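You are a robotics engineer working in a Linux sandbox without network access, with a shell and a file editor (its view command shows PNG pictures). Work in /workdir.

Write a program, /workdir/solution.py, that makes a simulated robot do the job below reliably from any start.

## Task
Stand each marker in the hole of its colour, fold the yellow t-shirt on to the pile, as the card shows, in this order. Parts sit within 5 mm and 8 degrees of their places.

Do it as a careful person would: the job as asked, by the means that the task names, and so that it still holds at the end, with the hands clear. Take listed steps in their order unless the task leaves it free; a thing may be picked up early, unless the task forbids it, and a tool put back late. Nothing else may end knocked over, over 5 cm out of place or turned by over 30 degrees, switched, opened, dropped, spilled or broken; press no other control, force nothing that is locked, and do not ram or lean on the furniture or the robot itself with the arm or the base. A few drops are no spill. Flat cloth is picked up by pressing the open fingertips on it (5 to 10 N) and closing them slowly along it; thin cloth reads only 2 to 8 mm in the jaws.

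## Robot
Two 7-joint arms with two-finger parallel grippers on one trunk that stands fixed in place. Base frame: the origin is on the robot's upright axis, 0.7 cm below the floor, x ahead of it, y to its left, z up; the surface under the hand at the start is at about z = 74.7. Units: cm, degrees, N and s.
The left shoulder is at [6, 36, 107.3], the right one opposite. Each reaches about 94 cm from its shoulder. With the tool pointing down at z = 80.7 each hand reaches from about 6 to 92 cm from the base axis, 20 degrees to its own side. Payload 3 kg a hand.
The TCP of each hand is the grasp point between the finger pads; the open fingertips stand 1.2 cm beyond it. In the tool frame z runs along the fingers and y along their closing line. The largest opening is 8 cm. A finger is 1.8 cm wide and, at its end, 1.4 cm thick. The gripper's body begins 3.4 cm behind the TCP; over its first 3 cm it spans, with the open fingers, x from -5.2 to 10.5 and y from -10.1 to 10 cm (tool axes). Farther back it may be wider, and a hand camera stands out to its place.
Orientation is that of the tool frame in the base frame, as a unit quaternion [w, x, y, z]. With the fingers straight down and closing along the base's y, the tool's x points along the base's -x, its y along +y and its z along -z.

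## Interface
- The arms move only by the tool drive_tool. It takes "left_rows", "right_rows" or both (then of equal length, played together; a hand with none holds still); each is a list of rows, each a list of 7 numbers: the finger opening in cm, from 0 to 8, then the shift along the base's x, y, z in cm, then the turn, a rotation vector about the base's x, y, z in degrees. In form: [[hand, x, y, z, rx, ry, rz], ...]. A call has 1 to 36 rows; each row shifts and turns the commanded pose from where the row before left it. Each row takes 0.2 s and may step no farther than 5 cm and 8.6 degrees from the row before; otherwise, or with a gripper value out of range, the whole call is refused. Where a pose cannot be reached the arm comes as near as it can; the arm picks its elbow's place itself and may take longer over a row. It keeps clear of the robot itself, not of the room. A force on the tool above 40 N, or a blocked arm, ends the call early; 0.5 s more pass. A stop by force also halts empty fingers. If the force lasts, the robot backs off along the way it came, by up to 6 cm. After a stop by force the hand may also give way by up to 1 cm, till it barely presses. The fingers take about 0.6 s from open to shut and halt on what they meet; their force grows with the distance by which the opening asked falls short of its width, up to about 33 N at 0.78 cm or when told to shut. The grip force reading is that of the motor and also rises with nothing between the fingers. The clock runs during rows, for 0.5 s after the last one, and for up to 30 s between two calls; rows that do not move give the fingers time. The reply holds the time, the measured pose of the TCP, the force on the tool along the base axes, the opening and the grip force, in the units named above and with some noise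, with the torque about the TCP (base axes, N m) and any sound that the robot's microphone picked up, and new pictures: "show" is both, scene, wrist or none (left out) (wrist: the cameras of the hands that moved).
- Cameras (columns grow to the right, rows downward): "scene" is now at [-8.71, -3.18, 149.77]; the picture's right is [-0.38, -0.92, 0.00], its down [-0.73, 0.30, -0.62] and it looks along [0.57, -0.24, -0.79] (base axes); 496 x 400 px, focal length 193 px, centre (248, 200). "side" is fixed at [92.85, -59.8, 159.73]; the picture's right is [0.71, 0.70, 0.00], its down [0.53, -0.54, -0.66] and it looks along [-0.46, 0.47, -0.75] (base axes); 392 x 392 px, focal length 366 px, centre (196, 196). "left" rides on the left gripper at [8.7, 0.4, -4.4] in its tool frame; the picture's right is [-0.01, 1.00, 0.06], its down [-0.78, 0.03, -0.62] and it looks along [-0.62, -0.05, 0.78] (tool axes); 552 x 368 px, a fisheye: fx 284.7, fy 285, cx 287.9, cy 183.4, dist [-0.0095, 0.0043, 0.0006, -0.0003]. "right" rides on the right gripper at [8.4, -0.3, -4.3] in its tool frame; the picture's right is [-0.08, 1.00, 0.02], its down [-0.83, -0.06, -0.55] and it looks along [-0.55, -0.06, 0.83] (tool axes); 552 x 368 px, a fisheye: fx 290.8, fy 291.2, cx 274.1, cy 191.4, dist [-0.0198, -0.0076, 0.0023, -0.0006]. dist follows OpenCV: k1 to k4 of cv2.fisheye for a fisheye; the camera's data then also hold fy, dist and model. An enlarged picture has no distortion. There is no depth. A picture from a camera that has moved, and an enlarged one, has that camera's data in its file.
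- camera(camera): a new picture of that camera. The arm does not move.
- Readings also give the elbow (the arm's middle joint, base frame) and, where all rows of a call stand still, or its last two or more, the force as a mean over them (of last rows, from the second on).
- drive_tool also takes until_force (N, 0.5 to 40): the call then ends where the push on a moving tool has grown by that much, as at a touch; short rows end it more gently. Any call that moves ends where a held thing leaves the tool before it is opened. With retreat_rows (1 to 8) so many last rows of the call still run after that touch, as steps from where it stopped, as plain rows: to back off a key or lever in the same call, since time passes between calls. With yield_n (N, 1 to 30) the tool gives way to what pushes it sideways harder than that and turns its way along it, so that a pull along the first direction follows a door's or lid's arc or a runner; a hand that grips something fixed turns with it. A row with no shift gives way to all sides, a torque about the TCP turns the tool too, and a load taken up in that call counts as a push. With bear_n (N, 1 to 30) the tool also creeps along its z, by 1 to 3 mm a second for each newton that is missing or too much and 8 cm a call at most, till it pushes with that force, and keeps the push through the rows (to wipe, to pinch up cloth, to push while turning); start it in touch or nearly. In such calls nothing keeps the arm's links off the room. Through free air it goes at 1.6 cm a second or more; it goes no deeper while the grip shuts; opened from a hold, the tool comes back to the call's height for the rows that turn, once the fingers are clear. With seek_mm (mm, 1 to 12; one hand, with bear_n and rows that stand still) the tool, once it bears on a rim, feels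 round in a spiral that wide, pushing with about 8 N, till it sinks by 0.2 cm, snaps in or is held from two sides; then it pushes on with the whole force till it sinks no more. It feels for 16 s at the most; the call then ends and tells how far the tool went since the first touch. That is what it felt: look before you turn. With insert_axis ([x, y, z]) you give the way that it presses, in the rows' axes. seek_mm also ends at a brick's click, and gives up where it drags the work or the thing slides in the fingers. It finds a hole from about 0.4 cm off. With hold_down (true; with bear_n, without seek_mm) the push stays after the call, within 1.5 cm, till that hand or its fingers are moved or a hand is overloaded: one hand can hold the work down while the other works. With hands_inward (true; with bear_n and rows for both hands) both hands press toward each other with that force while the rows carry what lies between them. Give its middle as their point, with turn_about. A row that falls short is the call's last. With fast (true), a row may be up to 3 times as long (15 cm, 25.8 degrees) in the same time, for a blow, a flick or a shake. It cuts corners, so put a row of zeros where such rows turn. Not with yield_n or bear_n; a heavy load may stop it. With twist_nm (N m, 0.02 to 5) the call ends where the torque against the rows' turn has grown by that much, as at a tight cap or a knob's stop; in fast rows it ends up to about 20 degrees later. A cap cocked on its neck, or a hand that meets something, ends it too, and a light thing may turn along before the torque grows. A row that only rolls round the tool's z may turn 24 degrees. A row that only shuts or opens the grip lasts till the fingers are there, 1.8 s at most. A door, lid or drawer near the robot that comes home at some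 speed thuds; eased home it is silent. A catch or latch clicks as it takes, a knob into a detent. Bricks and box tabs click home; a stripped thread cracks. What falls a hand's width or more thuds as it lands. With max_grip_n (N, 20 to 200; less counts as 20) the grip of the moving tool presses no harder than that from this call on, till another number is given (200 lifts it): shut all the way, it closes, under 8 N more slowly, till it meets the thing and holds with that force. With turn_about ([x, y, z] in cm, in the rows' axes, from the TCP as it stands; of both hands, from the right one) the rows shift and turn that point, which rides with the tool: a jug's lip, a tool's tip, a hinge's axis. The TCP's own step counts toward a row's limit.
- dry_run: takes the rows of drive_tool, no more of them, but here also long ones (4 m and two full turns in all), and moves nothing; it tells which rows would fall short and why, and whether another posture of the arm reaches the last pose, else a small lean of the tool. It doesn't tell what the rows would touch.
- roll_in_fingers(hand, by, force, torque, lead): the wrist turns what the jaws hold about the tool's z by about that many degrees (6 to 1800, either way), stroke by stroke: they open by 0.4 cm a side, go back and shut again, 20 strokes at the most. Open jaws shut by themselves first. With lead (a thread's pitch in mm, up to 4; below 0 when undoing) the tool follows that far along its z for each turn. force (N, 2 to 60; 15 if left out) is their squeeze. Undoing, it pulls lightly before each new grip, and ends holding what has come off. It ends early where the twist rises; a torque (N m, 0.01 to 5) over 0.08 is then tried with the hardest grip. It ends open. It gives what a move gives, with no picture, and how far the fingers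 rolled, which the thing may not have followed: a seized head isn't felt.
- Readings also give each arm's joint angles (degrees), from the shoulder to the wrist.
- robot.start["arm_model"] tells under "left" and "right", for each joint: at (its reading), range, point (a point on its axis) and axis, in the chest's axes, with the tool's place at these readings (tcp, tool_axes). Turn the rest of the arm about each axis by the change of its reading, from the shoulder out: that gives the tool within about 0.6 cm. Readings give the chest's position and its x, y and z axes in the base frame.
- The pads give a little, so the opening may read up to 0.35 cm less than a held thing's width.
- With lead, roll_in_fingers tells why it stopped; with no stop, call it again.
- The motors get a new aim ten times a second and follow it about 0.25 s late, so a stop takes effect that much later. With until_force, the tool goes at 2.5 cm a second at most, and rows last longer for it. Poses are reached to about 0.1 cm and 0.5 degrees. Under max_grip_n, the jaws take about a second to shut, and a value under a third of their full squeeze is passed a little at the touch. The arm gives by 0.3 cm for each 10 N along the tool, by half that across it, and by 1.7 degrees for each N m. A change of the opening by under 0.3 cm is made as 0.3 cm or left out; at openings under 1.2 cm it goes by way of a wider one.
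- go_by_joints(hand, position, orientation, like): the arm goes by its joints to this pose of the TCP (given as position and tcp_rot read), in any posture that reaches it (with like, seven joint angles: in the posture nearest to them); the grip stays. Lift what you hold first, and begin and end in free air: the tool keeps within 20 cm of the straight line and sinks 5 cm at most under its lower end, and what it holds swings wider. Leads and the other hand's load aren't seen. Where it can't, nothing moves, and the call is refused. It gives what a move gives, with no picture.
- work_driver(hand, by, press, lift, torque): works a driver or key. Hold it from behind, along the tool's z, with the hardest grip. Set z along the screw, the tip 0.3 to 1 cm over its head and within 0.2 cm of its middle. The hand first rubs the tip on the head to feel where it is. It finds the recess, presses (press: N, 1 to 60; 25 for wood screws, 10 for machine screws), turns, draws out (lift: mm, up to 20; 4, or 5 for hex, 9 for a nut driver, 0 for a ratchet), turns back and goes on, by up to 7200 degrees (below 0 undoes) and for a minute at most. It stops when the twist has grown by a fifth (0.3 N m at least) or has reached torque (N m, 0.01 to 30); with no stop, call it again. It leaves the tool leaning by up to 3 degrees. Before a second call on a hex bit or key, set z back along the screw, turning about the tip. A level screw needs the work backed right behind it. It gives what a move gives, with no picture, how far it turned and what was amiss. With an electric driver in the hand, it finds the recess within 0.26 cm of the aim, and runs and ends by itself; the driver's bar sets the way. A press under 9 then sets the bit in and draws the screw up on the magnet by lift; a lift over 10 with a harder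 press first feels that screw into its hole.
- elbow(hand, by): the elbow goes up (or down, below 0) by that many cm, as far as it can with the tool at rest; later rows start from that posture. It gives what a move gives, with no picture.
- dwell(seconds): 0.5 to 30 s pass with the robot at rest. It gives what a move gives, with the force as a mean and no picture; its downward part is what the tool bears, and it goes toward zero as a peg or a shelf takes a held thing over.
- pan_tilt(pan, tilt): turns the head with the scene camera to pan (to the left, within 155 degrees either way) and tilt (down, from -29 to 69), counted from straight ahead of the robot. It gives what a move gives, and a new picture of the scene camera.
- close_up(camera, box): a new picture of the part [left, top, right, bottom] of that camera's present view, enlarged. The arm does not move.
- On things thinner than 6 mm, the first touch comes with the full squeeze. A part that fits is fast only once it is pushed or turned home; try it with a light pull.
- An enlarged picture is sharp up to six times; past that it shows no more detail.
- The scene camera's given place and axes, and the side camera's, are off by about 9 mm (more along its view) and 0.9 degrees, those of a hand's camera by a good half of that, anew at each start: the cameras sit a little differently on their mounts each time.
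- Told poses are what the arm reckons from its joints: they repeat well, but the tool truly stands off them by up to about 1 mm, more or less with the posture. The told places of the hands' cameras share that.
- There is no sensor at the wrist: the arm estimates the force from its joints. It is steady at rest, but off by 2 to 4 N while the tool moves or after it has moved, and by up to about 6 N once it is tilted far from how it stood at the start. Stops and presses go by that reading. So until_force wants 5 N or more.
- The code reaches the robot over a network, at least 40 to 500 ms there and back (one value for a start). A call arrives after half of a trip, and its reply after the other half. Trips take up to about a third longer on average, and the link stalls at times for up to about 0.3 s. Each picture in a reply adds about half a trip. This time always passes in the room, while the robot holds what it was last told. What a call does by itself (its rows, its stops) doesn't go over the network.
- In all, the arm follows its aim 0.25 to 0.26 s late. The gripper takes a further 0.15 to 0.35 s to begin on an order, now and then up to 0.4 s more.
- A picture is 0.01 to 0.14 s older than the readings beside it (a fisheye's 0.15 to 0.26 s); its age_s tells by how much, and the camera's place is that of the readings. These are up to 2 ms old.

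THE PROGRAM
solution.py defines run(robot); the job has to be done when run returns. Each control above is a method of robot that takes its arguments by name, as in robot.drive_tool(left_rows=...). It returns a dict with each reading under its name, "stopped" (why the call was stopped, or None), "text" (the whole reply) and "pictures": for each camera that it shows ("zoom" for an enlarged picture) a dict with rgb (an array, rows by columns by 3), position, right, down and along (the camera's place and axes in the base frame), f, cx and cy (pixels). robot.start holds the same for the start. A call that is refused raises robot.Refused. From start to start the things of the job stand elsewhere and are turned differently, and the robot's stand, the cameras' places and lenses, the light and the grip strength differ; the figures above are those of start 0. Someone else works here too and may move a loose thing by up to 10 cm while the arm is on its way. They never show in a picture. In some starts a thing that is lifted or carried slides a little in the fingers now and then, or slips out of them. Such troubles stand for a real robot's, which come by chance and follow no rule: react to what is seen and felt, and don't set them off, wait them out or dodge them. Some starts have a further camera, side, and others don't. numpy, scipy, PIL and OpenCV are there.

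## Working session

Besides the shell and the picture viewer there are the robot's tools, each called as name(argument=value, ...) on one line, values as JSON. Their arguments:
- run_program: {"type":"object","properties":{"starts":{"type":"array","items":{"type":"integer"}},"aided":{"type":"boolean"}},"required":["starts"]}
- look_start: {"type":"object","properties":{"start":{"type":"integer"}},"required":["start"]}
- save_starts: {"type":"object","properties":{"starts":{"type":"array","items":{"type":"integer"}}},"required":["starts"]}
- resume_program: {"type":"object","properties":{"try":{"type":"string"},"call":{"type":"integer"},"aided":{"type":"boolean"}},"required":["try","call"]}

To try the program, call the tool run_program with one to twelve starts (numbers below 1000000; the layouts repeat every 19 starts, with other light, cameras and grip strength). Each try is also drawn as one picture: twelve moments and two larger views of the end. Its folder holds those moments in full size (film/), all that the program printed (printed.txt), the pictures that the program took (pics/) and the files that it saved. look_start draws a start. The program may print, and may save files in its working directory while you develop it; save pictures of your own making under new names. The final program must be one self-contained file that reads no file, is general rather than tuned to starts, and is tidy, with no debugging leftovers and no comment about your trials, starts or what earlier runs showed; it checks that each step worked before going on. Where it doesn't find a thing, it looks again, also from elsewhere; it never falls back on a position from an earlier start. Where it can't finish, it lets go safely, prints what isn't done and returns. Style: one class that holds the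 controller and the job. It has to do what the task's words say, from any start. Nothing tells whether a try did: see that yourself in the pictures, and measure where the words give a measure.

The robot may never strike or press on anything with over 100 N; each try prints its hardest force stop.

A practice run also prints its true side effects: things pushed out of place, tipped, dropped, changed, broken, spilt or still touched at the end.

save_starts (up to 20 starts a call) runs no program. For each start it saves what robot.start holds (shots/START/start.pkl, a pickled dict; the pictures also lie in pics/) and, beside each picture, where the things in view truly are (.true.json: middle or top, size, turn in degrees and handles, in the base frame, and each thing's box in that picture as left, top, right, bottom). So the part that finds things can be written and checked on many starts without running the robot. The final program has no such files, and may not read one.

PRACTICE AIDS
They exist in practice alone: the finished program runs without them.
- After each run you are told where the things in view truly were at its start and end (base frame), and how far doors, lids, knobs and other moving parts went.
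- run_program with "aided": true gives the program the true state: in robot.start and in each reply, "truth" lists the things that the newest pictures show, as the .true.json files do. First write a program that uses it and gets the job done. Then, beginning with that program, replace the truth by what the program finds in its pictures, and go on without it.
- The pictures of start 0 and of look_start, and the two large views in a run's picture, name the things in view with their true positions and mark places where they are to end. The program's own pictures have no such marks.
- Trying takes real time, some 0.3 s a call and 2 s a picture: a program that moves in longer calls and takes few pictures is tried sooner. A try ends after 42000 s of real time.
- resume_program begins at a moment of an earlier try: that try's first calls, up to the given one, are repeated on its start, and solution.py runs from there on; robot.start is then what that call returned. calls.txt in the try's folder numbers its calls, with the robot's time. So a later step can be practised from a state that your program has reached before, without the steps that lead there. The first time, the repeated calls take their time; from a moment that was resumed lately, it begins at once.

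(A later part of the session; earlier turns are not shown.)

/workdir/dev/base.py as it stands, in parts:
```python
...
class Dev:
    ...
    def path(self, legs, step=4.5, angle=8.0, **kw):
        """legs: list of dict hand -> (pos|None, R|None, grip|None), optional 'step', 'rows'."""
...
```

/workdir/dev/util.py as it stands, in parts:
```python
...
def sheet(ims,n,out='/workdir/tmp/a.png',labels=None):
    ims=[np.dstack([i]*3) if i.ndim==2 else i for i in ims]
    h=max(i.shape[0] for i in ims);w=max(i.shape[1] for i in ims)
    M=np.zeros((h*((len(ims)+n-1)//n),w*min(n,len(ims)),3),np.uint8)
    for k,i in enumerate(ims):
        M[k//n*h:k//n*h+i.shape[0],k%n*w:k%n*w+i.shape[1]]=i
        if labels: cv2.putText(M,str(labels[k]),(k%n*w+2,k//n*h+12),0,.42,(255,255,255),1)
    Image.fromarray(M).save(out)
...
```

```bash
cd /workdir && cat src/p5.py
```

```text
    # -------------------------------------------------------------- folding

    def fold_over(self, grasps, outward, travel, rise, low, lean):
        """Lifts a pinched edge high, sets it down farther in, leaning with it, and lets go."""
        def held(inward, heights, lean, tilt=None):
            goals = {}
            for (hand, grasp), back, height in zip(grasps.items(), np.broadcast_to(inward, 2), np.broadcast_to(heights, 2)):
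                point = at(grasp[:2] - back * heading(outward), self.table + TIP + height)
                goals[hand] = turned(pose(point, grasp[3], grasp[4] if tilt is None else tilt), lean * at(heading(outward - 90), 0))
            return self.feasible(goals)

        apart = lean_apart(self.span())
        self.carry([held(0.3, 1.5, 0), held(np.minimum(np.subtract(rise, 0.5), travel), rise, 0, apart),
                    held(travel, low, lean, apart)], step=2.8)
        self.let_go(grasps, -3 * heading(outward))

    def side_grasps(self, seen, body, side, more):
        """Pinches that scoop up a side of the shirt: the left hand's by the hem, the right hand's at the sleeve."""
        frame, outward = axes(body.angle) * [[1], [side]], body.angle + 90 * side
        along, across = ((seen.outline - body.middle) @ frame.T).T
        hem = np.median(along[(along > 10) & (across > 6) & (across < 13)])
        backs = np.array([2.6, 4, 5.5, 7.5, 10])
        points = [edge_point(seen.outline, body.middle + [hem - back, 15] @ frame, outward, 0.7 + more) for back in backs]
        turns = side * np.array([0, -20, 20, -40, 40, -65, 65, -90, 90])
        grasps = {"left": self.grasp_pose("left", points, body.angle - 180 + turns[:5], 3 + more, costs=backs)[1]}
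        options = []
        for inset in (0.9 + more, 2.8, 4.2, 5.6):
            points = np.array([edge_point(seen.outline, body.middle + [a, 18] @ frame, outward, inset) for a in range(-13, -3)])
            along, across = ((points - body.middle) @ frame.T).T
            costs = 2 * np.abs(along + 11) - across + inset + 10 * excess(2, grid_values(self.map_grid, self.room, points))
            options.append(self.grasp_pose("right", points, body.angle + turns[:4 if inset < 2.5 else 9], 3 + more, costs=costs))
        return dict(grasps, right=min(options, key=lambda option: option[0])[1])

    def fold_side(self, seen, body, side, line):
        """Folds a side over the back, that far from the middle line; the hem end is made a little narrower."""
        for misses in range(3):
            grasps = self.side_grasps(seen, body, side, 0.4 * misses)
            if self.pinch(grasps):
                out = np.array([side * (grasps[h][:2] - body.middle) @ heading(body.angle + 90) for h in HANDS])
                flap = out - [self.pile.width / 2 + 0.3, line]
                return self.fold_over(grasps, body.angle + 90 * side, 2 * flap - 0.4, flap + [3.5, 0.7 + 0.3 * side],
                                      [2.6, 3.3 - 0.3 * side], 30)
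            seen = self.look_at_shirt()
            body = followed(body, seen.outline, side)
        raise RuntimeError("a side of the t-shirt could not be pinched")

    def fold_sides(self, seen, body):
        """Folds both sides in, evenly about the collar; the second sleeve has to go over the first."""
        half, collar = self.pile.width / 2 + 0.6, 0.8 * collar_offset(seen.outline, body)
        self.fold_side(seen, body, 1, half + collar)
        seen = self.look_at_shirt(0.8)
        self.fold_side(seen, followed(body, seen.outline, -1), -1, half - collar - 0.8)

    def look_at_strip(self, strip):
        """The shirt with its sides folded in, and its box; the sleeves stand too high for the head camera's slant."""
        seen = self.shirt_from_above(strip.middle, 1.2, "right", strip.angle - 90, 46)
        return seen, box_around(seen.outline, strip.angle)

    def tuck_in(self, strip):
        """Folds in what sticks out of the strip's sides."""
        for tucks_left in range(3, -1, -1):
            seen, strip = self.look_at_strip(strip)
            collar = strip.middle + [-strip.length / 2, collar_offset(seen.outline, strip)] @ axes(strip.angle)
            spine = bearing(waist(seen.outline, strip, 6) - collar)
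            along, across = ((seen.outline - collar) @ axes(spine).T).T
            out = np.abs(across) - self.pile.width / 2 - 0.4
            for side in (1, -1):
                lower = (side * across > 4) & (along > 24) & (along < along.max() - 3)
                out[lower] -= min(np.percentile(out[lower], 30), 0)
            tip, beyond = out.argmax(), max(out.max(), np.ptp(across) - self.pile.width - 0.4)
            if beyond < 1.8 or not tucks_left:
                break
            outward = spine + 90 * np.sign(across[tip])
            options = [(*self.grasp_pose(hand, seen.outline[tip] - 1.2 * heading(outward),
                                         outward + np.array([90, -90, 60, -60, 120, -120]), 3.6), hand) for hand in HANDS]
            _, grasp, hand = min(options, key=lambda option: option[0])
            if self.pinch({hand: grasp}):
                travel = abs(across[tip]) - 4.5
                try:
                    self.fold_over({hand: grasp}, outward, travel, travel / 2 + 2, 3.2, 25)
                except RuntimeError:
                    self.let_go([hand])
        if beyond > 3.5 or strip.length < 38:
            raise RuntimeError("the sides of the t-shirt are not folded in")
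        return seen, strip

    def fold_hem_up(self, seen, strip):
        """Lays the strip's hem on its shoulders with both hands; returns the box of the packet."""
        for misses in range(3):
            frame = axes(strip.angle)
            corners = {h: strip.middle + [strip.length / 2, (corner - strip.middle) @ frame[1]] @ frame
                       for h, corner in end_corners(seen.outline, strip.angle).items()}
            grasps = self.corner_grasps(seen, corners, 3.8 + 0.6 * misses, 1.2 + 0.6 * misses)
            if self.pinch(grasps):
                points, shoulders = np.array([grasps[h][:2] for h in HANDS]), waist(seen.outline, strip, -11)
                flap = (points - strip.middle) @ frame[0] + strip.length / 2 - self.pile.length - 0.3
                self.fold_over(grasps, bearing(points.mean(0) - shoulders), 2 * flap, flap - 2, 3.2, 15)
                return box_around(self.shirt_from_above(shoulders, 1.5).outline, strip.angle)
            seen, strip = self.look_at_strip(strip)
        raise RuntimeError("the hem could not be pinched")

    def make_packet(self):
        self.park()
        self.free_fingers()
        seen, body = self.spread_shirt()
        self.fold_sides(seen, body)
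        packet = self.fold_hem_up(*self.tuck_in(body))
        if abs(packet.length - self.pile.length) > 3.5 or abs(packet.width - self.pile.width) > 3:
            raise RuntimeError("the folded t-shirt is not of the pile's size")
        return packet

    # ---------------------------------------------------------- on the pile

    def laying(self, back, width):
        """The hands' way that turns the hanging packet over and ends that far back on the pile.

        The more the right hand has to lean out, the later the packet touches down, so it is aimed farther on.
        """
        def way(middle):
            return [self.both_hands(abreast(middle + (along - back) * heading(angle), angle, width), angle, PILE_HEIGHT + height, lead)
                    for along, height, lead in ((21, 26, 10), (21, 22.5, 10), (16.5, 18.5, 12), (5, 8, 18), (0, 3.0, 18))]

        angle = self.pile.angle
        lean = tool_axes(way(self.pile.middle)[1]["right"][3:6])[:2, 2] @ heading(angle)
        return way(self.pile.middle + excess(lean, 0.25) * np.array([4, -2.8]) @ axes(angle))

    def handy_pile_place(self, packet):
        """A place for the pile, few and short strokes away, at which both hands reach over it."""
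        strokes = np.array([(along, across) for along in (0, *range(-24, -3)) for across in (0, *range(-28, -3))])
        places = self.pile.middle + strokes @ axes(self.pile.angle)
        cost = 2 * (strokes != 0).sum(1) + norm(strokes) / 8
        farthest = at(places + [13, -8] @ axes(self.pile.angle), self.table + PILE_HEIGHT + 24)
        reach = norm(farthest - shoulder("right"))
        cost += 0.3 * excess(reach, 82) + 2 * excess(reach, 88.5)
        board = places[:, None] + box_points((-13.5, 13.5), (-11, 11), 4) @ axes(self.pile.angle)
        along, across = np.moveaxis(np.abs((board - packet.middle) @ axes(packet.angle).T), -1, 0)
        apart = np.maximum(along - packet.length / 2, across - packet.width / 2).min(1)
        free = grid_values(self.map_grid, signed_distance(self.on_top & ~self.tall, 0.4), board).min(1)
        cost += strokes.any(1) * (1.5 + excess(6, apart) ** 2 / 3 + 3 * excess(1, free)
                                  + 0.3 * excess(42, norm(places - shoulder("left")[:2])))
        return places[cost.argmin()]

    def board_corner(self):
        """A bare spot on the pile's board, by its left shoulder, in the pile's axes."""
        return np.array([self.pile.rims[0] - 1.5, self.pile.rims[90] - 1.4])

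    def stroke(self, start, shift, angle):
        """How the left hand slides the pile's board by a shift in its own axes, and at what cost.

        The open fingertips push an edge of the board; only toward the collar the shut ones draw it by a corner.
        """
        drawn, turn = shift[0] > 0, 0 if shift[0] else -90 * np.sign(shift[1])
        end, away = start + shift @ axes(angle), heading(angle + turn)
        out = self.board_corner() @ axes(angle) if drawn else (self.pile.rims[turn] + 0.5) * away
        options = []
        for tilt, cost in ((-20, 0.5), (36, 1.0 * drawn), (-10, 3), (-4, 5)):
            yaw = near(angle + turn + 180 * (tilt < 0), easy_yaw("left", end + out))
            tool = tool_axes([yaw, tilt, 0])
            shape = HAND_SHAPE @ tool.T
            points = at([start + out + 2 * away * (not drawn), end + out], self.table + 1.4 - shape[:, 2].min())
            stretch = stretch_of("left", points, tool[:, 2])
            cost += (excess(32, stretch) + 2 * excess(stretch, 68) + excess(np.abs(yaw - easy_yaw("left", points)), 145)).sum()
            cost += 20 * grid_values(self.map_grid, self.tall, points[:, None] + shape).max()
            options.append(SimpleNamespace(cost=cost, drawn=drawn, away=away, end=end,
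                                           poses=[pose(p, yaw, tilt, grip=0 if drawn else 8) for p in points]))
        return min(options, key=lambda option: option.cost)

    def slide_board(self, middle, angle):
        """Makes the first of the strokes, in their easier order, that take the pile to a place; returns where it leads."""
        ahead, left = (middle - self.pile.middle) @ axes(angle).T
        slant = ahead * (ahead > 0.9) * self.board_corner()[1] / self.board_corner()[0]
        shifts = [np.array(s) for s in ((ahead, slant), (0, left - slant)) if norm(s) > 0.9]
        routes = [[self.stroke(self.pile.middle, shift, angle)] for shift in shifts]
        if len(shifts) == 2:
            for route, shift in zip(routes, shifts[::-1]):
                route.append(self.stroke(route[0].end, shift, angle))
        stroke = min(routes, key=lambda route: sum(stroke.cost for stroke in route))[0]
        start, end = stroke.poses
        if self.come_to({"left": start}):
            if not stroke.drawn:
                way = np.array([start, end, end, end + pose(at(stroke.away, 0))]) - pose(1.15 * UP)
                self.move({"left": way}, step=(0.3, 0.9, 0.9, 0.9), until_force=15)
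            else:
                self.move({"left": start - pose(1.3 * UP)}, step=0.12, until_force=8)
                end[2] = self.aim["left"][2]
                if 0.3 < start[2] - end[2] < 1.15:
                    self.move({"left": [self.aim["left"]] * 3 + [end]}, step=0.9, rest=1, bear_n=14)
            self.move({"left": [self.changed("left", 0.8 * UP), self.changed("left", at(1.5 * stroke.away, 7))]}, step=1.5)
        return stroke.end

    def slide_pile(self, middle, angle, within=1.3):
        """Slides the pile to a place, following the picture on its top."""
        def view(cam, centre, half, angle):
            grid = level_plane(centre, self.table + PILE_HEIGHT + 1, (half, half), 0.2, angle)
            return grid, np.dstack(yellowness(sample(cam, grid)))

        def follow(spot):
            cam, matches = self.from_above(spot), []
            for turn in angle + np.arange(-40, 41, 2):
                grid, seen = view(cam, spot, 20 + norm(spot - self.pile.middle), turn)
                _, score, _, corner = cv2.minMaxLoc(cv2.matchTemplate(seen, top, cv2.TM_CCOEFF_NORMED))
                matches.append((score, turn, grid_points(grid, np.add(corner, len(top) / 2))[:2]))
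            _, self.pile.angle, self.pile.middle = max(matches, key=lambda match: match[0])
            self.pile_spot = self.pile.middle
            return norm(spot - self.pile.middle) < 3

        top = view(self.from_above(self.pile.middle), self.pile.middle, 12, self.pile.angle)[1]
        for more in np.arange(0, 1.5, 0.2):
            if norm(middle - self.pile.middle) > within + more and not follow(self.slide_board(middle, angle)):
                follow(self.pile.middle)
        self.map_room()

    def take_packet(self, packet):
        """Pinches the packet's fold and lifts it till it hangs; returns how far from its middle and how wide it is held."""
        for misses in range(3):
            packet = box_around(self.shirt_from_above(packet.middle, 1.5).outline, packet.angle)
            out, width = packet.length / 2 - 1.7 - 0.5 * misses, max(packet.width - 4.4, 12.4)
            fold = packet.middle + out * heading(packet.angle)
            grasps = self.paired_grasps(abreast(fold, packet.angle, width), packet.angle, 4.4)
            if self.pinch({h: g + pose(0.3 * UP, roll=-10 * SIDE[h]) for h, g in grasps.items()}):
                self.carry([self.both_hands(abreast(fold - back * heading(packet.angle), part * packet.angle, width),
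                                            part * packet.angle, height, lead)
                            for back, part, height, lead in ((0.5, 1, 4, -10), (6, 1, 16, 0), (7, 0.85, 22, 0), (7, 0.5, 31, 0))], step=3)
                return out - 0.9, width + 0.5
        raise RuntimeError("the folded t-shirt could not be pinched")

    def lay_on_pile(self, packet):
        """Turns the packet over on to the pile, which is first slid within reach if need be."""
        self.look_at_pile()
        place = self.handy_pile_place(packet)
        if norm(place - self.pile.middle) > 1:
            self.slide_pile(place, self.pile.angle, within=2)
            self.look_at_pile()
        way = self.laying(*self.take_packet(packet))
        self.carry(way[:1] * 3, step=3)
        self.carry(way[1:], step=2.5)
        self.let_go(HANDS, -2.5 * heading(self.pile.angle))

    def pat(self, edge):
        """Pushes a side of the shirt in, a little past the pile's edge, with the sides of the open fingertips."""
        beside = np.clip(edge.where - 4.5 * np.sign(edge.where), 6 - edge.span / 2, edge.span / 2 - 6)
        points = [at(self.pile.middle + [edge.half + out, beside] @ axes(edge.outward), self.table + PILE_HEIGHT + TIP + up)
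                  for out, up in ((edge.most + 2.6, -0.4), (1.0, -0.4), (-0.3, 0.1))]
        cost, hand, yaw, tilt = min((self.pinch_cost(hand, points[0], yaw, tilt, hindered=0), hand, yaw, tilt)
                                    for hand in HANDS for yaw, tilt in ((edge.outward, 11), (edge.outward + 180, -11)))
        start, *push = (pose(p, near(yaw, easy_yaw(hand, points[0])), tilt, grip=8) for p in points)
        self.park(HANDS[hand == "left"])
        if cost < 12 and self.come_to({hand: start}):
            self.move({hand: push + push[::-1] + [start]}, step=0.6)
        self.park("right")

    def square_up(self, slack):
        """Pats the shirt on to the pile's edges; returns what is not neat about it, allowing that much more."""
        for pats_left in range(3, -1, -1):
            seen = self.shirt_from_above(self.pile.middle, PILE_HEIGHT + 1.4)
            collar, left, fold, right = edges = edges_beyond(seen.outline, self.pile)
            edge = max(edges if collar.most > 1.6 else edges[1:], key=lambda e: e.most)
            if not (pats_left and 1.2 < edge.most < 4):
                break
            self.pat(edge)
        box = box_around(seen.outline, self.pile.angle)
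        picture = (seen.grid[seen.picture][:, :2] - box.middle) @ heading(box.angle + 90)
        flaws = {
            "does not show its picture in the middle": not seen.face_up or abs(picture.mean()) > 1.7 + slack,
            "is not of the pile's size": max(abs(collar.most + fold.most), abs(left.most + right.most)) > 1.9 + slack,
            "is not on the pile's edges": max(abs(e.most) for e in edges) > 1.8 + slack,
            "is not square": abs(box.angle - self.pile.angle) > 7 or seen.area < 0.86 * box.length * box.width,
            "has a part that sticks out": max(e.most - e.main for e in edges_beyond(seen.outline, box)[1:]) > 1.25 + slack / 2}
        return [f"the t-shirt {flaw}" for flaw, found in flaws.items() if found]

    def clear_pile(self):
        """Takes the shirt off the pile, pinching it where it lies thickest, and lays it on the table."""
        for _ in range(3):
            with suppress(RuntimeError):
                cam = self.from_above(self.pile.middle)
                grid = level_plane(self.pile.middle, self.table + PILE_HEIGHT + 1, (28, 36), 0.2)
                seen = self.shirt_in(cam, grid, self.tones_in(cam, grid))
                top = self.pile.middle + box_points((-10, 10), (-8, 8)) @ axes(self.pile.angle)
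                if seen is None or grid_values(grid, seen.mask, top).mean() < 0.02:
                    return
                spot = grid.reshape(-1, 3)[signed_distance(seen.mask, 0.2).argmax()]
                grasp = self.cleared(pose(at(spot, self.table), -90, grip=4)) + pose(2 * UP)
                if self.come_to({"left": grasp}) and self.gather(["left"]):
                    self.carry([{"left": reaching("left", self.changed("left", z=self.table + 45))}], step=2.5)
                    self.trail_down("left", self.hang_from("left", self.middle))
            self.put_down()

    def fold_shirt(self):
        """Folds the shirt on to the pile, anew if it does not lie neatly; returns what is not done."""
        if not self.pile_home:
            self.look_at_pile()
        for tries_left in range(5, -1, -1):
            slack = 0.5 - 0.1 * tries_left
            try:
                self.look_at_pile()
                self.lay_on_pile(self.make_packet())
                undone = self.square_up(slack + 0.8 * self.pile_astray())
            except Exception as trouble:
                undone = [f"the t-shirt is not folded on to the pile: {trouble}"]
                self.put_down()
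            if undone and tries_left:
                self.clear_pile()
            if self.pile_astray():
                self.slide_pile(*self.pile_home)
                if not undone and (undone := self.square_up(slack)) and tries_left:
                    self.clear_pile()
            if not undone:
                break
        return undone + ["the pile is not back in its place"] * self.pile_astray(4.5)

    # -------------------------------------------------------------- the job

    def attempt(self, step, let_go, failure):
        """Runs a step, anew after letting go if it breaks off; returns what is not done."""
        for _ in range(3):
            try:
                return step() or []
            except Exception as trouble:
                undone = [f"{failure}: {trouble}"]
                with suppress(Exception):
                    let_go()
        return undone

    def run(self):
        markers = partial(self.attempt, self.stand_markers, self.lay_marker_down, "the markers do not all stand")
        undone = self.attempt(self.survey, self.park, "the markers do not stand") or markers()
        if undone:
            undone.append("the t-shirt is not folded")
        else:
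            undone = self.attempt(self.fold_shirt, self.put_down, "the t-shirt is not on the pile in its place") + markers()
        with suppress(self.robot.Refused):
            self.park()
        print("Not done: " + "; ".join(undone) if undone else "Done.")


def run(robot):
    Job(robot).run()
```

```bash
cd /workdir && cat dev/trim2.py; cat dev/slide2.py; cat dev/full.py; cat src/dbg.py; cat dev/util.py; cat vs.py
```

```text
from util import *
import pickle
from lib import *
data=pickle.load(open('/workdir/tmp/rims.pkl','rb'))
def rim(cam,table,middle,outward,half):
    strip = level_plane(middle + (half + 2.3) * heading(outward), table + 0.6, (2.2, 6), 0.1, outward)
    profile=np.median(yellowness(sample(cam, strip))[0], axis=1)
    fall=profile[:-6]-profile[6:]
    first=int((fall>min(0.2,0.9*fall.max())).argmax())
    return half+4.5-0.1*(first+3+fall[first:first+5].argmax())
by={}
for run,table,cam,p in data:
    new=[rim(cam,table,p.middle,p.angle+t,h) for t,h in ((0,p.length/2),(90,p.width/2),(-90,p.width/2))]
    by.setdefault(int(run.split('start')[1])%19,[]).append([p.rims[0],p.rims[90],p.rims[-90]]+new)
np.set_printoptions(precision=1,suppress=True,linewidth=200)
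for k in sorted(by):
    a=np.array(by[k]); print(k,len(a),'min',a.min(0),'max',a.max(0))
def run(robot):
    j = Dbg(Spy(robot)); j.survey(); j.look_at_pile(); log("table", j.table)
    home = j.pile.middle, j.pile.angle
    for d in (-13, -9):
        guarded(j, lambda: j.slide_pile(home[0] + d * heading(home[1] + 90), home[1], within=2))
        j.look_at_pile()
        guarded(j, lambda: j.slide_pile(*home))
        j.look_at_pile()
    j.park()
def run(robot):
    V.cap = 5200
    j = Dbg(Spy(robot)); guarded(j, j.run)


import time, pickle, json, sys
np.set_printoptions(precision=2, suppress=True, linewidth=200)
import os
START = int(os.getcwd().split("start")[-1]) if "start" in os.getcwd() else 0
V = SimpleNamespace(cap=1e9, off=None)
class Cap(BaseException): pass
LOG = open("log.txt", "w")
def log(*a):
    print(*a, file=LOG, flush=True)


class Spy:
    def __init__(self, robot):
        self._r = robot; self.start = robot.start; self.Refused = robot.Refused
        self.n = 0; self.t0 = time.time(); self.truth = robot.start.get("truth", []); self.t = 0

    def __getattr__(self, name):
        f = getattr(self._r, name)
        def call(**kw):
            r = f(**kw); self.n += 1
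            if r.get("pictures") and "truth" in r:
                self.truth = r["truth"]
            who = []; fr = sys._getframe(1)
            while fr and len(who) < 3:
                if fr.f_code.co_name not in ("move", "<listcomp>", "<dictcomp>"): who.append(fr.f_code.co_name)
                fr = fr.f_back
            self.t = r.get("t", self.t)
            hs = [h for h in HANDS if h + "_rows" in kw or kw.get("hand") == h]
            log(f"#{self.n} t={self.t} real={time.time()-self.t0:.0f} {name} {'<'.join(who)}",
                *[f"{h[0]}{r[h+'_position']} F{r[h+'_force']} gap{r[h+'_finger_gap']} q{np.round(r[h+'_joint angles']).astype(int).tolist()}" for h in hs],
                ("STOP " + r["stopped"][:150]) if r.get("stopped") else "")
            tx = r.get("text", "")
            if "short" in tx or "near" in tx or "limit" in tx: log("   TEXT", " | ".join(l for l in tx.split("\n") if not l.startswith(("left_", "right_", "chest", "head", "t:")))[:500])
            return r
        return call

    def thing(self, name="yellow t-shirt"):
        return next((t for t in self.truth if t["name"] == name), None)


def save(name, im):
    cv2.imwrite(name + ".png", im[..., ::-1] if im.ndim == 3 else im.astype(np.uint8) * (255 if im.dtype == bool else 1))


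def dump(job, tag=""):
    d = {k: v for k, v in job.__dict__.items() if k not in ("robot", "now", "views", "im", "imgrid", "last") and not callable(v)}
    pickle.dump(d, open(f"state_{job.robot.n}{tag}.pkl", "wb"))


def restore(robot, blob):
    import zlib, base64
    spy = Spy(robot)
    if "left_position" not in spy.start:
        spy.start = {**spy.start, **spy.dwell(seconds=0.5)}
    j = Dbg(spy)
    j.__dict__.update(pickle.loads(zlib.decompress(base64.b85decode(blob))))
    for h in HANDS: j.aim[h] = j.measured(h)
    return j


_fit = fit_lay
def fit_lay(outline, folded):
    r = _fit(outline, folded); log("fit", folded, r[0], round(r[1], 3)); return r


_box = box_around
def box_around(*a):
    r = _box(*a); log("box", r.middle, np.array([r.angle, r.length, r.width])); return r


class Dbg(Job):
    def look_at_shirt(self, height=0.5):
        s = Job.look_at_shirt(self, height); t = self.robot.thing(); tag = sys._getframe(1).f_code.co_name
        if tag == "spread_shirt" and time.time() - self.robot.t0 > V.cap + 500 * (s.area > 1150): raise Cap()
        log("seen", tag, round(s.area), s.face_up, t)
        im = sample(self.last, s.grid)
        for i, c in enumerate(t.get('own_corners', []) + [t['neck']] if t and 'neck' in t else []):
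            cv2.circle(im, tuple(grid_pixels(s.grid, np.array(c)).round().astype(int).tolist()), 2, [(255,0,0),(255,0,0),(0,0,255),(0,0,255),(0,255,0)][i], -1)
        for p in grid_pixels(s.grid, s.outline[::5]).round().astype(int): im[p[1], p[0]] = 255
        self.im, self.imgrid, self.imname = im, s.grid, f'v{self.robot.n:03d}_{tag}'
        save(self.imname, im); dump(self)
        return s

    def shirt_from_above(self, centre, height, *a):
        s = Job.shirt_from_above(self, centre, height, *a); tag = sys._getframe(1).f_code.co_name; log("above", tag, round(s.area), s.face_up, self.robot.thing())
        im = sample(self.last, s.grid)
        for p in grid_pixels(s.grid, s.outline[::5]).round().astype(int): im[p[1], p[0]] = 255
        c = self.pile.middle + np.array([[1, 1], [1, -1], [-1, -1], [-1, 1]]) * [self.pile.length / 2, self.pile.width / 2] @ axes(self.pile.angle)
        cv2.polylines(im, [grid_pixels(s.grid, c).round().astype(np.int32)], True, (255, 0, 0), 1)
        if tag == "square_up": log("edges", np.array([[e.most, e.main, e.where] for e in edges_beyond(s.outline, self.pile)]).round(1).tolist())
        self.im, self.imgrid, self.imname = im, s.grid, f'v{self.robot.n:03d}_{tag}'
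        save(self.imname, im); dump(self)
        return s

    def square_up(self, slack):
        r = Job.square_up(self, slack); log("FLAWS", r); return r

    def slide_pile(self, *a, **k):
        r = Job.slide_pile(self, *a, **k); log("SLID", r, a, self.pile.middle, self.pile.angle, self.robot.thing("shirt board")); return r

    def slide_board(self, *a):
        log("DRAW", a, self.pile.middle, self.pile.angle, self.robot.thing("shirt board")); return Job.slide_board(self, *a)

    def head_picture(self, points):
        self.last = Job.head_picture(self, points); return self.last

    def look_at_hanging(self, hands):
        r = Job.look_at_hanging(self, hands); t = self.robot.thing(); log("hanging", r.face_up, r.by_hem, round(r.length, 1), round(self.span(), 1), t and np.array([self.aim[hands[0]][2] - c[2] for c in t["own_corners"]]))
        save(f'v{self.robot.n:03d}_hang', sample(self.last, plane(r.grid[140, 100], UP, (0, 1, 0), (28, 28), 0.2))); return r

    def put_down(self):
        log("PUT_DOWN", sys.exc_info()[1]); Job.put_down(self)

    def pinch(self, grasps):
        r = Job.pinch(self, grasps); log("pinch", r, grasps, [self.gap(h) for h in grasps])
        for g in grasps.values():
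            a, b = grid_pixels(self.imgrid, g[:2] + np.outer([-.5, .5], g[6] * heading(g[3] + 90))).round().astype(int).tolist()
            cv2.line(self.im, a, b, (0, 255, 255) if r else (255, 0, 255), 2)
        save(self.imname, self.im)
        return r

    def snap(self, hands=HANDS):
        save(f"s{self.robot.n:03d}", np.vstack([cv2.resize(self.hand_picture(h)["rgb"], (380, 253), interpolation=cv2.INTER_AREA) for h in hands]))

    def hand_picture(self, hand):
        self.last = Job.hand_picture(self, hand); return self.last

    def look_at_pile(self):
        Job.look_at_pile(self); log("pile", self.pile, "middle", self.middle)

    def top(self, tag="top"):
        cam = self.from_above(self.pile_spot); g = level_plane(self.pile_spot, self.table + 6, (19, 19), .1, self.pile.angle)
        im = sample(cam, g); log(tag, self.robot.thing())
        c = self.pile_spot + np.array([[1, 1], [1, -1], [-1, -1], [-1, 1]]) * [self.pile.length / 2, self.pile.width / 2] @ axes(self.pile.angle)
        cv2.polylines(im, [grid_pixels(g, c).round().astype(np.int32)], True, (255, 0, 0), 1)
        save(f'v{self.robot.n:03d}_{tag}', im); self.park()


def guarded(j, f):
    import traceback
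    try: f()
    except (Exception, Cap) as e:
        log(traceback.format_exc()); print("EXC", repr(e))
import json,glob,sys,os
import numpy as np, cv2
from PIL import Image
def load(f):
    f=f.replace('.png','')
    c=json.load(open(f+'.json'))
    for k in ('position','right','down','along','dist'):
        if k in c: c[k]=np.array(c[k],float)
    c['rgb']=np.array(Image.open(f+'.png').convert('RGB'))
    return c
def sheet(ims,n,out='/workdir/tmp/a.png',labels=None):
    ims=[np.dstack([i]*3) if i.ndim==2 else i for i in ims]
    h=max(i.shape[0] for i in ims);w=max(i.shape[1] for i in ims)
    M=np.zeros((h*((len(ims)+n-1)//n),w*min(n,len(ims)),3),np.uint8)
    for k,i in enumerate(ims):
        M[k//n*h:k//n*h+i.shape[0],k%n*w:k%n*w+i.shape[1]]=i
        if labels: cv2.putText(M,str(labels[k]),(k%n*w+2,k//n*h+12),0,.42,(255,255,255),1)
    Image.fromarray(M).save(out)
def offline(run):
    """Job after the survey, rebuilt from a run's pictures."""
    import lib,pickle
    from lib import at,remounted,HANDS
    fs=[f for f in sorted(glob.glob(run+'/pics/*.png')) if '/000_' not in f]
    P=[load(f) for f in fs[:19]]
    j=lib.Job.__new__(lib.Job); j.mount={n:np.zeros(6) for n in HANDS+('scene',)}; j.table=74.2
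    class R:
        def pan_tilt(s,**k): return {'pictures':{'scene':P.pop(0)}}
        def close_up(s,**k): return {'pictures':{'zoom':P.pop(0)}}
        def camera(s,camera): return {'pictures':{camera:P.pop(0)}}
    j.robot=R(); j.park=j.move=j.travel=j.feel_table=lambda *a,**k:True
    while P[1]['rgb'].shape==P[0]['rgb'].shape and abs(P[1]['f']-P[0]['f'])<1: P.pop(0)
    keep=P[2]
    j.survey(); P[:]=[keep]
    return j
def job_of(run):
    import lib,pickle
    j=lib.Job.__new__(lib.Job); j.__dict__.update(pickle.load(open(sorted(glob.glob(run+'/state_*.pkl'),key=os.path.getmtime)[0],'rb'))); return j
def draw_lay(im,g,lay,col):
    import lib
    for f in lib.flaps(lay): cv2.polylines(im,[np.round(lib.grid_pixels(g,f)).astype(np.int32)],True,col,1)
def pics(run):
    """call number -> picture file"""
    fs=sorted((f for f in glob.glob(run+'/pics/*.png') if '/000_' not in f),key=lambda f:int(os.path.basename(f).split('_')[0]))
    ns=[int(l.split()[0][1:]) for l in open(run+'/log.txt') if l[0]=='#' and l.split()[3] in ('close_up','camera','pan_tilt')]
    return dict(zip(ns,fs))
def looks(run):
    """(call, tag, truth) for each look at the shirt"""
    n=0; out=[]
    for l in open(run+'/log.txt'):
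        if l[0]=='#': n=int(l.split()[0][1:])
        elif l.startswith('seen'): out.append((n,l.split()[1],eval(l[l.index('{'):]) if '{' in l else None))
    return out
def seen_at(run,n,height=0.5,j=None):
    import lib
    j=j or job_of(run); cam=lib.remounted(load(pics(run)[n]),j.mount['scene'])
    g=lib.level_plane(j.middle,j.table+height,(38,38),0.2); s=j.shirt_in(cam,g,j.tones)
    if s: s.cam=cam
    return j,s
import sys,glob
sys.path.insert(0,'/workdir/dev')
from util import *
# vs.py scale ncol pattern...
sc=float(sys.argv[1]); n=int(sys.argv[2]); fs=sys.argv[3:]
def get(f):
    im=np.array(Image.open(f).convert('RGB'))
    if im.shape[0]==380 and 'top' not in f: c=im.shape[1]//2; im=im[45:345,c-150:c+150]
    elif im.shape[1]==380: im=cv2.resize(im,None,fx=300/380,fy=300/380,interpolation=cv2.INTER_AREA)
    return cv2.resize(im,None,fx=sc,fy=sc,interpolation=cv2.INTER_AREA if sc<1 else cv2.INTER_CUBIC)
sheet([get(f) for f in fs],n,labels=[f.split('/')[1].split('_',1)[1].replace('start','s')+' '+f.split('/')[-1][1:-4].replace('spread_','').replace('fold_','') for f in fs])
```

```bash
cd /workdir && ls runs | tail -30; for d in runs/042_*; do echo $d $(ls $d/pics/*_left.png | tail -1) $(tail -1 $d/calls.txt | cut -c1-60); done
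```

```text
040_start62
040_start63
041_start100
041_start101
041_start102
041_start104
041_start105
041_start107
041_start108
041_start110
041_start111
041_start112
041_start113
041_start115
042_start119
042_start120
042_start121
042_start122
042_start123
042_start124
042_start125
042_start126
042_start127
042_start128
042_start129
042_start130
043_start105
043_start108
043_start119
043_start121
runs/042_start119 runs/042_start119/pics/342_left.png 294 865.9 s go_by_joints
runs/042_start120 runs/042_start120/pics/287_left.png 244 710.0 s go_by_joints
runs/042_start121 runs/042_start121/pics/661_left.png 597 1985.8 s drive_tool
runs/042_start122 runs/042_start122/pics/285_left.png 240 707.8 s drive_tool
runs/042_start123 runs/042_start123/pics/368_left.png 318 952.0 s drive_tool
runs/042_start124 runs/042_start124/pics/322_left.png 275 844.5 s drive_tool
runs/042_start125 runs/042_start125/pics/386_left.png 332 1061.0 s drive_tool
runs/042_start126 runs/042_start126/pics/706_left.png 641 2202.2 s drive_tool
runs/042_start127 runs/042_start127/pics/438_left.png 383 1281.0 s drive_tool
runs/042_start128 runs/042_start128/pics/353_left.png 305 868.9 s drive_tool
runs/042_start129 runs/042_start129/pics/258_left.png 217 585.5 s drive_tool
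runs/042_start130 runs/042_start130/pics/307_left.png 261 753.3 s drive_tool
```

```bash
cd /workdir && ls runs/042_start119; ls runs/042_start119/film; cat runs/042_start119/printed.txt; python3 - <<'E'
import sys,glob,os
sys.path.insert(0,'dev')
from util import *
ims=[];lab=[]
for d in sorted(glob.glob('runs/042_*')):
    fs=sorted(glob.glob(d+'/pics/*_left.png'),key=lambda f:int(os.path.basename(f).split('_')[0]))
    im=np.array(Image.open(fs[-1]).convert('RGB'))[0:300,120:440]
    ims.append(im);lab.append(d[-3:])
sheet(ims,4,labels=lab)
E
```

```text
calls.txt
film
film.png
pics
printed.txt
solution.py
00_0s.png
01_35s.png
02_58s.png
03_93s.png
04_142s.png
05_199s.png
06_250s.png
07_370s.png
08_531s.png
09_699s.png
10_779s.png
11_866s.png
Done.
```

View /workdir/tmp/a.png

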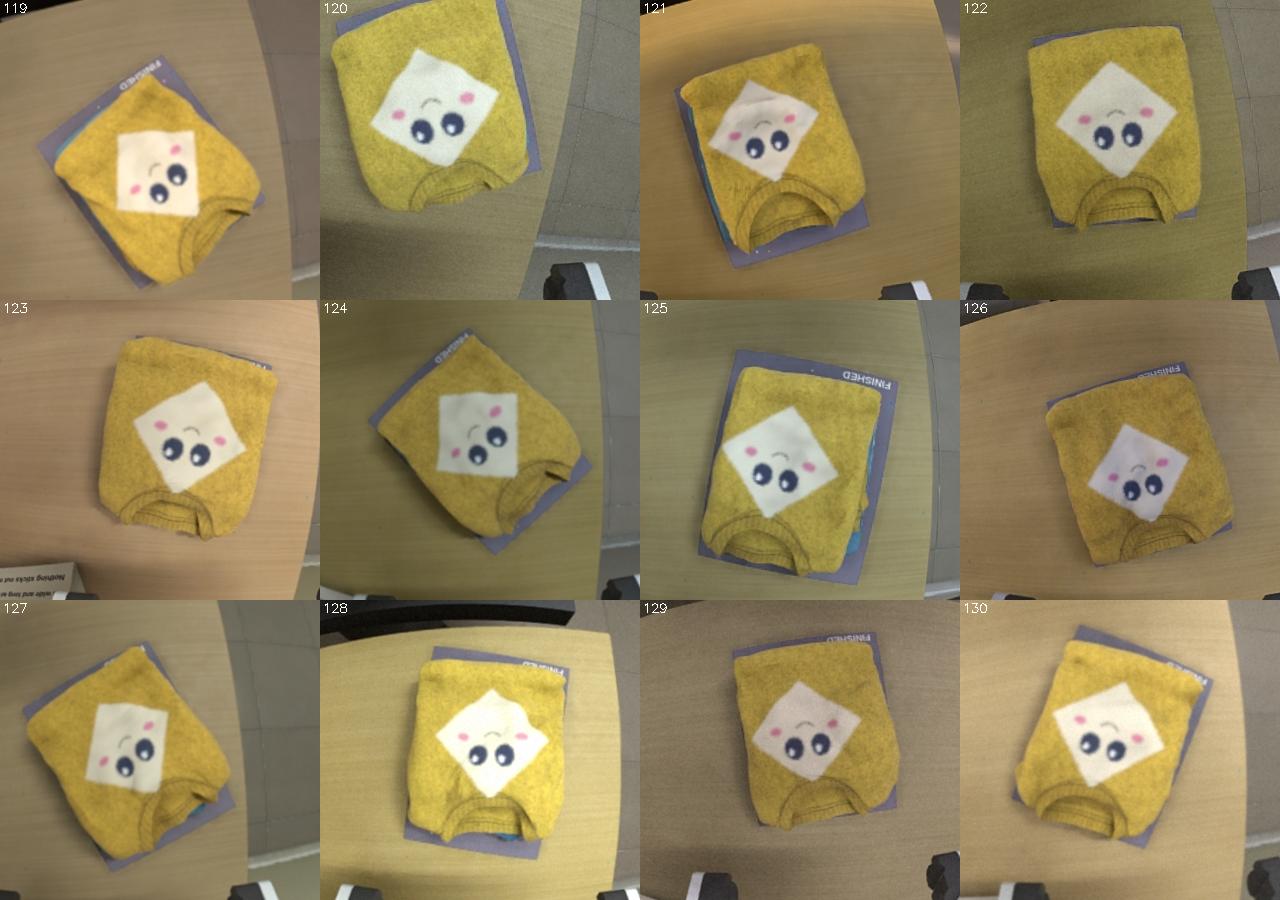

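```bash
cd /workdir && grep -nE "^pile|^FLAWS|PUT_DOWN" runs/041_start110/log.txt | cut -c1-250; awk '/^#284 /,/^#297 /' runs/041_start110/log.txt | cut -c1-330; ls runs/041_start110/v2[89]*
```

```text
125:pile namespace(middle=array([56.35, 18.78]), angle=4.398697376251221, length=22.22664451599121, width=18.71087646484375, rims={0: np.float64(13.513322257995606), 90: np.float64(10.955438232421875), -90: np.float64(10.655438232421874)}) middle [ 5
373:pile namespace(middle=array([55.89, 16.82]), angle=0.0, length=21.71999740600586, width=17.760000228881836, rims={0: np.float64(14.15999870300293), 90: np.float64(12.880000114440918), -90: np.float64(9.480000114440918)}) middle [ 52.6  -16.16]
387:PUT_DOWN the hands could not carry the t-shirt all the way
403:PUT_DOWN None
408:pile namespace(middle=array([55.78, 16.6 ]), angle=1.43212890625, length=21.647235870361328, width=17.814435958862305, rims={0: np.float64(14.223617935180664), 90: np.float64(12.907217979431152), -90: np.float64(9.507217979431152)}) middle [ 52.6
#284 t=862.1 real=5600 drive_tool travel<from_above<shirt_from_above r[55.08, -16.04, 115.37] F[1.0, 1.3, -0.1] gap7.98 q[-19, 8, 37, 97, 14, 95, 46] 
#285 t=862.1 real=5601 camera hand_picture<hand_picture<from_above 
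#286 t=865.2 real=5603 drive_tool travel<park<from_above r[29.87, -48.01, 119.98] F[-1.4, -0.1, -1.4] gap7.98 q[-27, -54, 0, 144, 0, 90, -27] 
above look_at_strip 717 False {'name': 'yellow t-shirt', 'centre': [49.1, -14.2, 74.0], 'corners': [[33.6, -25.9, 74.6], [48.9, -34.2, 74.7], [66.4, 1.2, 73.4], [55.1, 9.3, 74.5]], 'top_z': 76.9, 'own_corners': [[57.7, 4.7, 74.2], [62.3, 1.6, 76.3], [42.5, -23.0, 74.7], [38.3, -15.8, 74.9]], 'lies_open': 0.52, 'neck': [38.9, -31
box [ 50.35 -13.23] [61.44 43.66 17.69]
#287 t=871.7 real=5619 drive_tool travel<come_to<pinch l[54.46, 7.17, 75.88] F[-0.1, -3.0, 13.5] gap4.39 q[22, 35, 7, 125, -16, 16, 14] r[64.33, -0.39, 75.16] F[-0.8, 2.1, 2.1] gap4.37 q[18, 59, 12, 76, 11, 61, -132] 
#288 t=885.3 real=5781 drive_tool gather<pinch<pinch l[54.37, 7.36, 75.9] F[1.7, -0.5, 6.8] gap0.44 q[21, 34, 8, 125, -16, 17, 13] r[64.18, -0.34, 74.95] F[-0.7, 0.3, 7.5] gap0.42 q[18, 59, 12, 76, 10, 61, -132] 
pinch True {'left': array([ 54.49,   7.33,  75.55, -28.56,  -4.6 ,   0.  ,   4.4 ]), 'right': array([ 64.39,  -0.42,  75.15, 151.44, -24.6 ,   0.  ,   4.4 ])} [0.44, 0.42]
#289 t=889.9 real=5833 drive_tool carry<fold_over<fold_hem_up l[35.64, -26.49, 77.06] F[-0.1, -0.3, -1.1] gap0.44 q[82, 48, -19, 106, -20, 8, 64] r[47.5, -30.57, 77.53] F[0.7, 1.5, 1.4] gap0.39 q[-23, 26, 19, 139, 49, 42, -204] 
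#290 t=897.1 real=5891 drive_tool let_go<fold_over<fold_hem_up l[34.2, -29.06, 92.57] F[-0.2, -2.2, -2.0] gap3.56 q[83, 31, -17, 106, -19, 25, 59] r[46.05, -33.33, 92.68] F[1.2, 0.7, 0.0] gap3.48 q[-27, -1, 17, 145, 43, 63, -194] 
#291 t=903.3 real=5895 drive_tool travel<park<let_go l[29.89, 48.15, 119.72] F[-0.4, 0.0, -0.8] gap8.01 q[46, -77, -34, 140, -36, 110, 23] r[29.85, -48.0, 119.67] F[-1.0, 3.2, -0.6] gap7.77 q[-73, -64, 26, 143, 24, 97, -58] 
#292 t=906.0 real=5897 go_by_joints unwind<park<let_go l[30.05, 47.98, 120.02] F[-0.1, -0.9, 0.8] gap8.01 q[-25, -53, -1, 144, -1, 90, -26] 
#293 t=908.2 real=5899 go_by_joints unwind<park<let_go r[30.01, -47.99, 119.97] F[-1.8, 2.1, -1.2] gap7.77 q[-26, -53, -1, 144, 0, 90, -26] 
#294 t=913.2 real=5902 drive_tool travel<from_above<shirt_from_above l[50.5, -22.74, 105.44] F[0.3, 1.2, -0.9] gap8.01 q[22, 49, 45, 61, -11, 82, 55] 
#295 t=913.2 real=5903 camera hand_picture<hand_picture<from_above 
above fold_hem_up 370 False {'name': 'yellow t-shirt', 'centre': [45.0, -22.0, 74.5], 'corners': [[34.3, -27.3, 74.3], [50.5, -34.1, 74.7], [57.6, -18.1, 74.2], [40.4, -10.4, 74.3]], 'top_z': 77.6, 'own_corners': [[39.2, -29.9, 75.4], [43.1, -31.5, 75.4], [42.4, -24.0, 74.3], [37.4, -17.7, 74.7]], 'lies_open': 0.27, 'neck': [40.
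box [ 45.06 -23.03] [65.94 21.41 18.24]
#296 t=917.0 real=5905 drive_tool travel<from_above<look_at_pile l[61.92, 18.86, 105.46] F[1.5, 2.7, -0.1] gap8.01 q[-19, 31, 44, 84, -10, 98, 26] 
#297 t=917.0 real=5906 camera hand_picture<hand_picture<from_above 
runs/041_start110/v283_look_at_strip.png
runs/041_start110/v286_look_at_strip.png
runs/041_start110/v295_fold_hem_up.png
runs/041_start110/v299_take_packet.png
```

```bash
cd /workdir && grep -E "^seen|^box|^pinch|^above|^hanging" runs/041_start110/log.txt | cut -c1-200 | tail -32; ls runs/041_start110/v*; python3 vs.py 1.2 4 $(ls runs/041_start110/v2[4-9]*)
```

```text
pinch True {'left': array([  67.34,  -13.29,   75.04, -155.22,   12.  ,    0.  ,    3.4 ]), 'right': array([ 37.71, -33.08,  75.14,  55.68,  24.  ,   0.  ,   3.4 ])} [0.44, 0.52]
seen spread_shirt 772 True {'name': 'yellow t-shirt', 'centre': [43.2, -15.5, 74.0], 'corners': [[33.3, 0.9, 74.1], [37.5, -39.9, 74.5], [65.4, -20.3, 73.8], [54.0, -2.7, 73.9]], 'top_z': 77.2, 'own_c
pinch True {'left': array([  60.83,  -13.66,   74.88, -147.83,    0.  ,    0.  ,    3.6 ])} [0.42]
hanging True False 47.2 32.1 [46.68 34.28  5.08 40.78]
seen spread_by_far_ends 519 True {'name': 'yellow t-shirt', 'centre': [47.4, -6.8, 78.6], 'corners': [[43.7, 8.0, 92.6], [50.0, -28.1, 74.0], [51.9, -29.0, 73.5], [49.1, 9.4, 90.0]], 'top_z': 95.2, 'o
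pinch True {'right': array([ 51.18, -25.42,  74.88, 102.6 ,   0.  ,   0.  ,   3.6 ])} [0.47]
seen spread_shirt 839 False {'name': 'yellow t-shirt', 'centre': [43.7, -14.9, 73.8], 'corners': [[33.7, 7.7, 74.7], [37.9, -41.2, 74.5], [60.9, -23.6, 73.3], [41.3, 7.7, 73.7]], 'top_z': 76.1, 'own_c
pinch True {'left': array([  39.28,    5.48,   74.88, -110.78,    0.  ,    0.  ,    3.4 ]), 'right': array([ 58.95, -21.72,  74.88, 151.09,   0.  ,   0.  ,   3.4 ])} [0.47, 0.39]
seen spread_shirt 1066 False {'name': 'yellow t-shirt', 'centre': [46.3, -14.2, 73.7], 'corners': [[31.1, 7.2, 74.6], [37.9, -39.1, 74.8], [68.0, -28.2, 73.8], [64.3, 2.5, 74.0]], 'top_z': 75.9, 'own_
pinch True {'left': array([ 64.39,   0.61,  74.88, -82.94,   0.  ,   0.  ,   3.  ]), 'right': array([ 67.95, -26.4 ,  74.88,  97.06,   0.  ,   0.  ,   3.  ])} [0.52, 0.23]
hanging True True 43.6 28.3 [ 1.48  1.38 37.78 35.98]
seen spread_by_hem 1059 False {'name': 'yellow t-shirt', 'centre': [51.8, -17.8, 74.1], 'corners': [[36.8, 2.1, 74.1], [33.9, -29.5, 73.9], [70.3, -28.6, 73.6], [66.8, 1.2, 74.2]], 'top_z': 77.0, 'own
pinch True {'left': array([ 38.54,   1.34,  75.1 ,  -0.58, -18.  ,   0.  ,   3.  ]), 'right': array([ 65.33,   0.73,  74.88, 179.42,   0.  ,   0.  ,   3.  ])} [0.42, 0.42]
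hanging False True 41.6 28.3 [-0.82  0.88 37.08 33.98]
seen spread_shirt 1335 False {'name': 'yellow t-shirt', 'centre': [48.9, -14.6, 73.6], 'corners': [[35.5, -30.3, 73.6], [63.9, -34.9, 73.7], [73.5, -3.8, 73.8], [46.0, 10.8, 76.2]], 'top_z': 77.2, 'ow
box [ 49.82 -13.67] [60.44 43.92 31.05]
pinch True {'left': array([  45.99,    8.45,   75.48, -119.56,    0.  ,    0.  ,    3.  ]), 'right': array([ 32.71, -16.61,  75.04,  60.44,  12.  ,   0.  ,   3.  ])} [0.47, 0.34]
seen fold_sides 1038 False {'name': 'yellow t-shirt', 'centre': [50.7, -15.5, 73.8], 'corners': [[34.3, -27.8, 74.4], [62.9, -35.3, 73.7], [73.0, -3.4, 73.7], [53.9, 9.1, 74.5]], 'top_z': 77.1, 'own_c
pinch True {'left': array([  70.53,   -5.16,   74.88, -118.81,    0.  ,    0.  ,    3.  ]), 'right': array([ 63.21, -33.57,  75.48,  41.19,   0.  ,   0.  ,   3.  ])} [0.55, 0.39]
above look_at_strip 717 False {'name': 'yellow t-shirt', 'centre': [49.1, -14.2, 74.0], 'corners': [[33.6, -25.9, 74.6], [48.9, -34.2, 74.7], [66.4, 1.2, 73.4], [55.1, 9.3, 74.5]], 'top_z': 76.9, 'own
box [ 50.32 -13.28] [60.94 43.59 17.68]
pinch False {'left': array([ 54.69,   7.85,  78.89, -29.06, -19.62,   0.  ,   3.8 ]), 'right': array([ 64.58,   0.12,  75.01, 150.94,  -9.62,   0.  ,   3.8 ])} [7.8, 7.98]
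above look_at_strip 717 False {'name': 'yellow t-shirt', 'centre': [49.1, -14.2, 74.0], 'corners': [[33.6, -25.9, 74.6], [48.9, -34.2, 74.7], [66.4, 1.2, 73.4], [55.1, 9.3, 74.5]], 'top_z': 76.9, 'own
box [ 50.35 -13.23] [61.44 43.66 17.69]
pinch True {'left': array([ 54.49,   7.33,  75.55, -28.56,  -4.6 ,   0.  ,   4.4 ]), 'right': array([ 64.39,  -0.42,  75.15, 151.44, -24.6 ,   0.  ,   4.4 ])} [0.44, 0.42]
above fold_hem_up 370 False {'name': 'yellow t-shirt', 'centre': [45.0, -22.0, 74.5], 'corners': [[34.3, -27.3, 74.3], [50.5, -34.1, 74.7], [57.6, -18.1, 74.2], [40.4, -10.4, 74.3]], 'top_z': 77.6, 'o
box [ 45.06 -23.03] [65.94 21.41 18.24]
above take_packet 370 False {'name': 'yellow t-shirt', 'centre': [45.0, -22.0, 74.5], 'corners': [[34.3, -27.3, 74.3], [50.5, -34.1, 74.7], [57.6, -18.1, 74.2], [40.4, -10.4, 74.3]], 'top_z': 77.6, 'o
box [ 45.03 -22.98] [65.94 21.43 18.21]
pinch True {'left': array([ 42.4 , -11.93,  75.35, -24.06, -12.86, -10.  ,   4.4 ]), 'right': array([ 55.01, -17.57,  75.35, 155.94, -12.86,  10.  ,   4.4 ])} [0.81, 0.86]
hanging False False 11.0 30.9 [6.18 9.18 6.18 9.88]
seen free_fingers 323 True {'name': 'yellow t-shirt', 'centre': [46.2, -3.9, 75.2], 'corners': [[36.5, -11.2, 74.6], [54.3, -13.9, 74.3], [58.8, -1.3, 73.6], [38.4, 2.7, 74.1]], 'top_z': 79.2, 'own_co
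runs/041_start110/v126_free_fingers.png
runs/041_start110/v127_spread_shirt.png
runs/041_start110/v131_hang.png
runs/041_start110/v133_spread_by_far_ends.png
runs/041_start110/v141_spread_shirt.png
runs/041_start110/v151_spread_shirt.png
runs/041_start110/v155_hang.png
runs/041_start110/v158_spread_by_far_ends.png
runs/041_start110/v167_spread_shirt.png
runs/041_start110/v176_spread_shirt.png
runs/041_start110/v180_hang.png
runs/041_start110/v183_spread_by_far_ends.png
runs/041_start110/v193_spread_shirt.png
runs/041_start110/v203_spread_shirt.png
runs/041_start110/v212_spread_shirt.png
runs/041_start110/v222_spread_shirt.png
runs/041_start110/v226_hang.png
runs/041_start110/v228_spread_by_far_ends.png
runs/041_start110/v236_spread_shirt.png
runs/041_start110/v245_spread_shirt.png
runs/041_start110/v250_hang.png
runs/041_start110/v255_spread_by_hem.png
runs/041_start110/v262_hang.png
runs/041_start110/v267_spread_shirt.png
runs/041_start110/v274_fold_sides.png
runs/041_start110/v283_look_at_strip.png
runs/041_start110/v286_look_at_strip.png
runs/041_start110/v295_fold_hem_up.png
runs/041_start110/v299_take_packet.png
runs/041_start110/v317_hang.png
runs/041_start110/v327_free_fingers.png
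```

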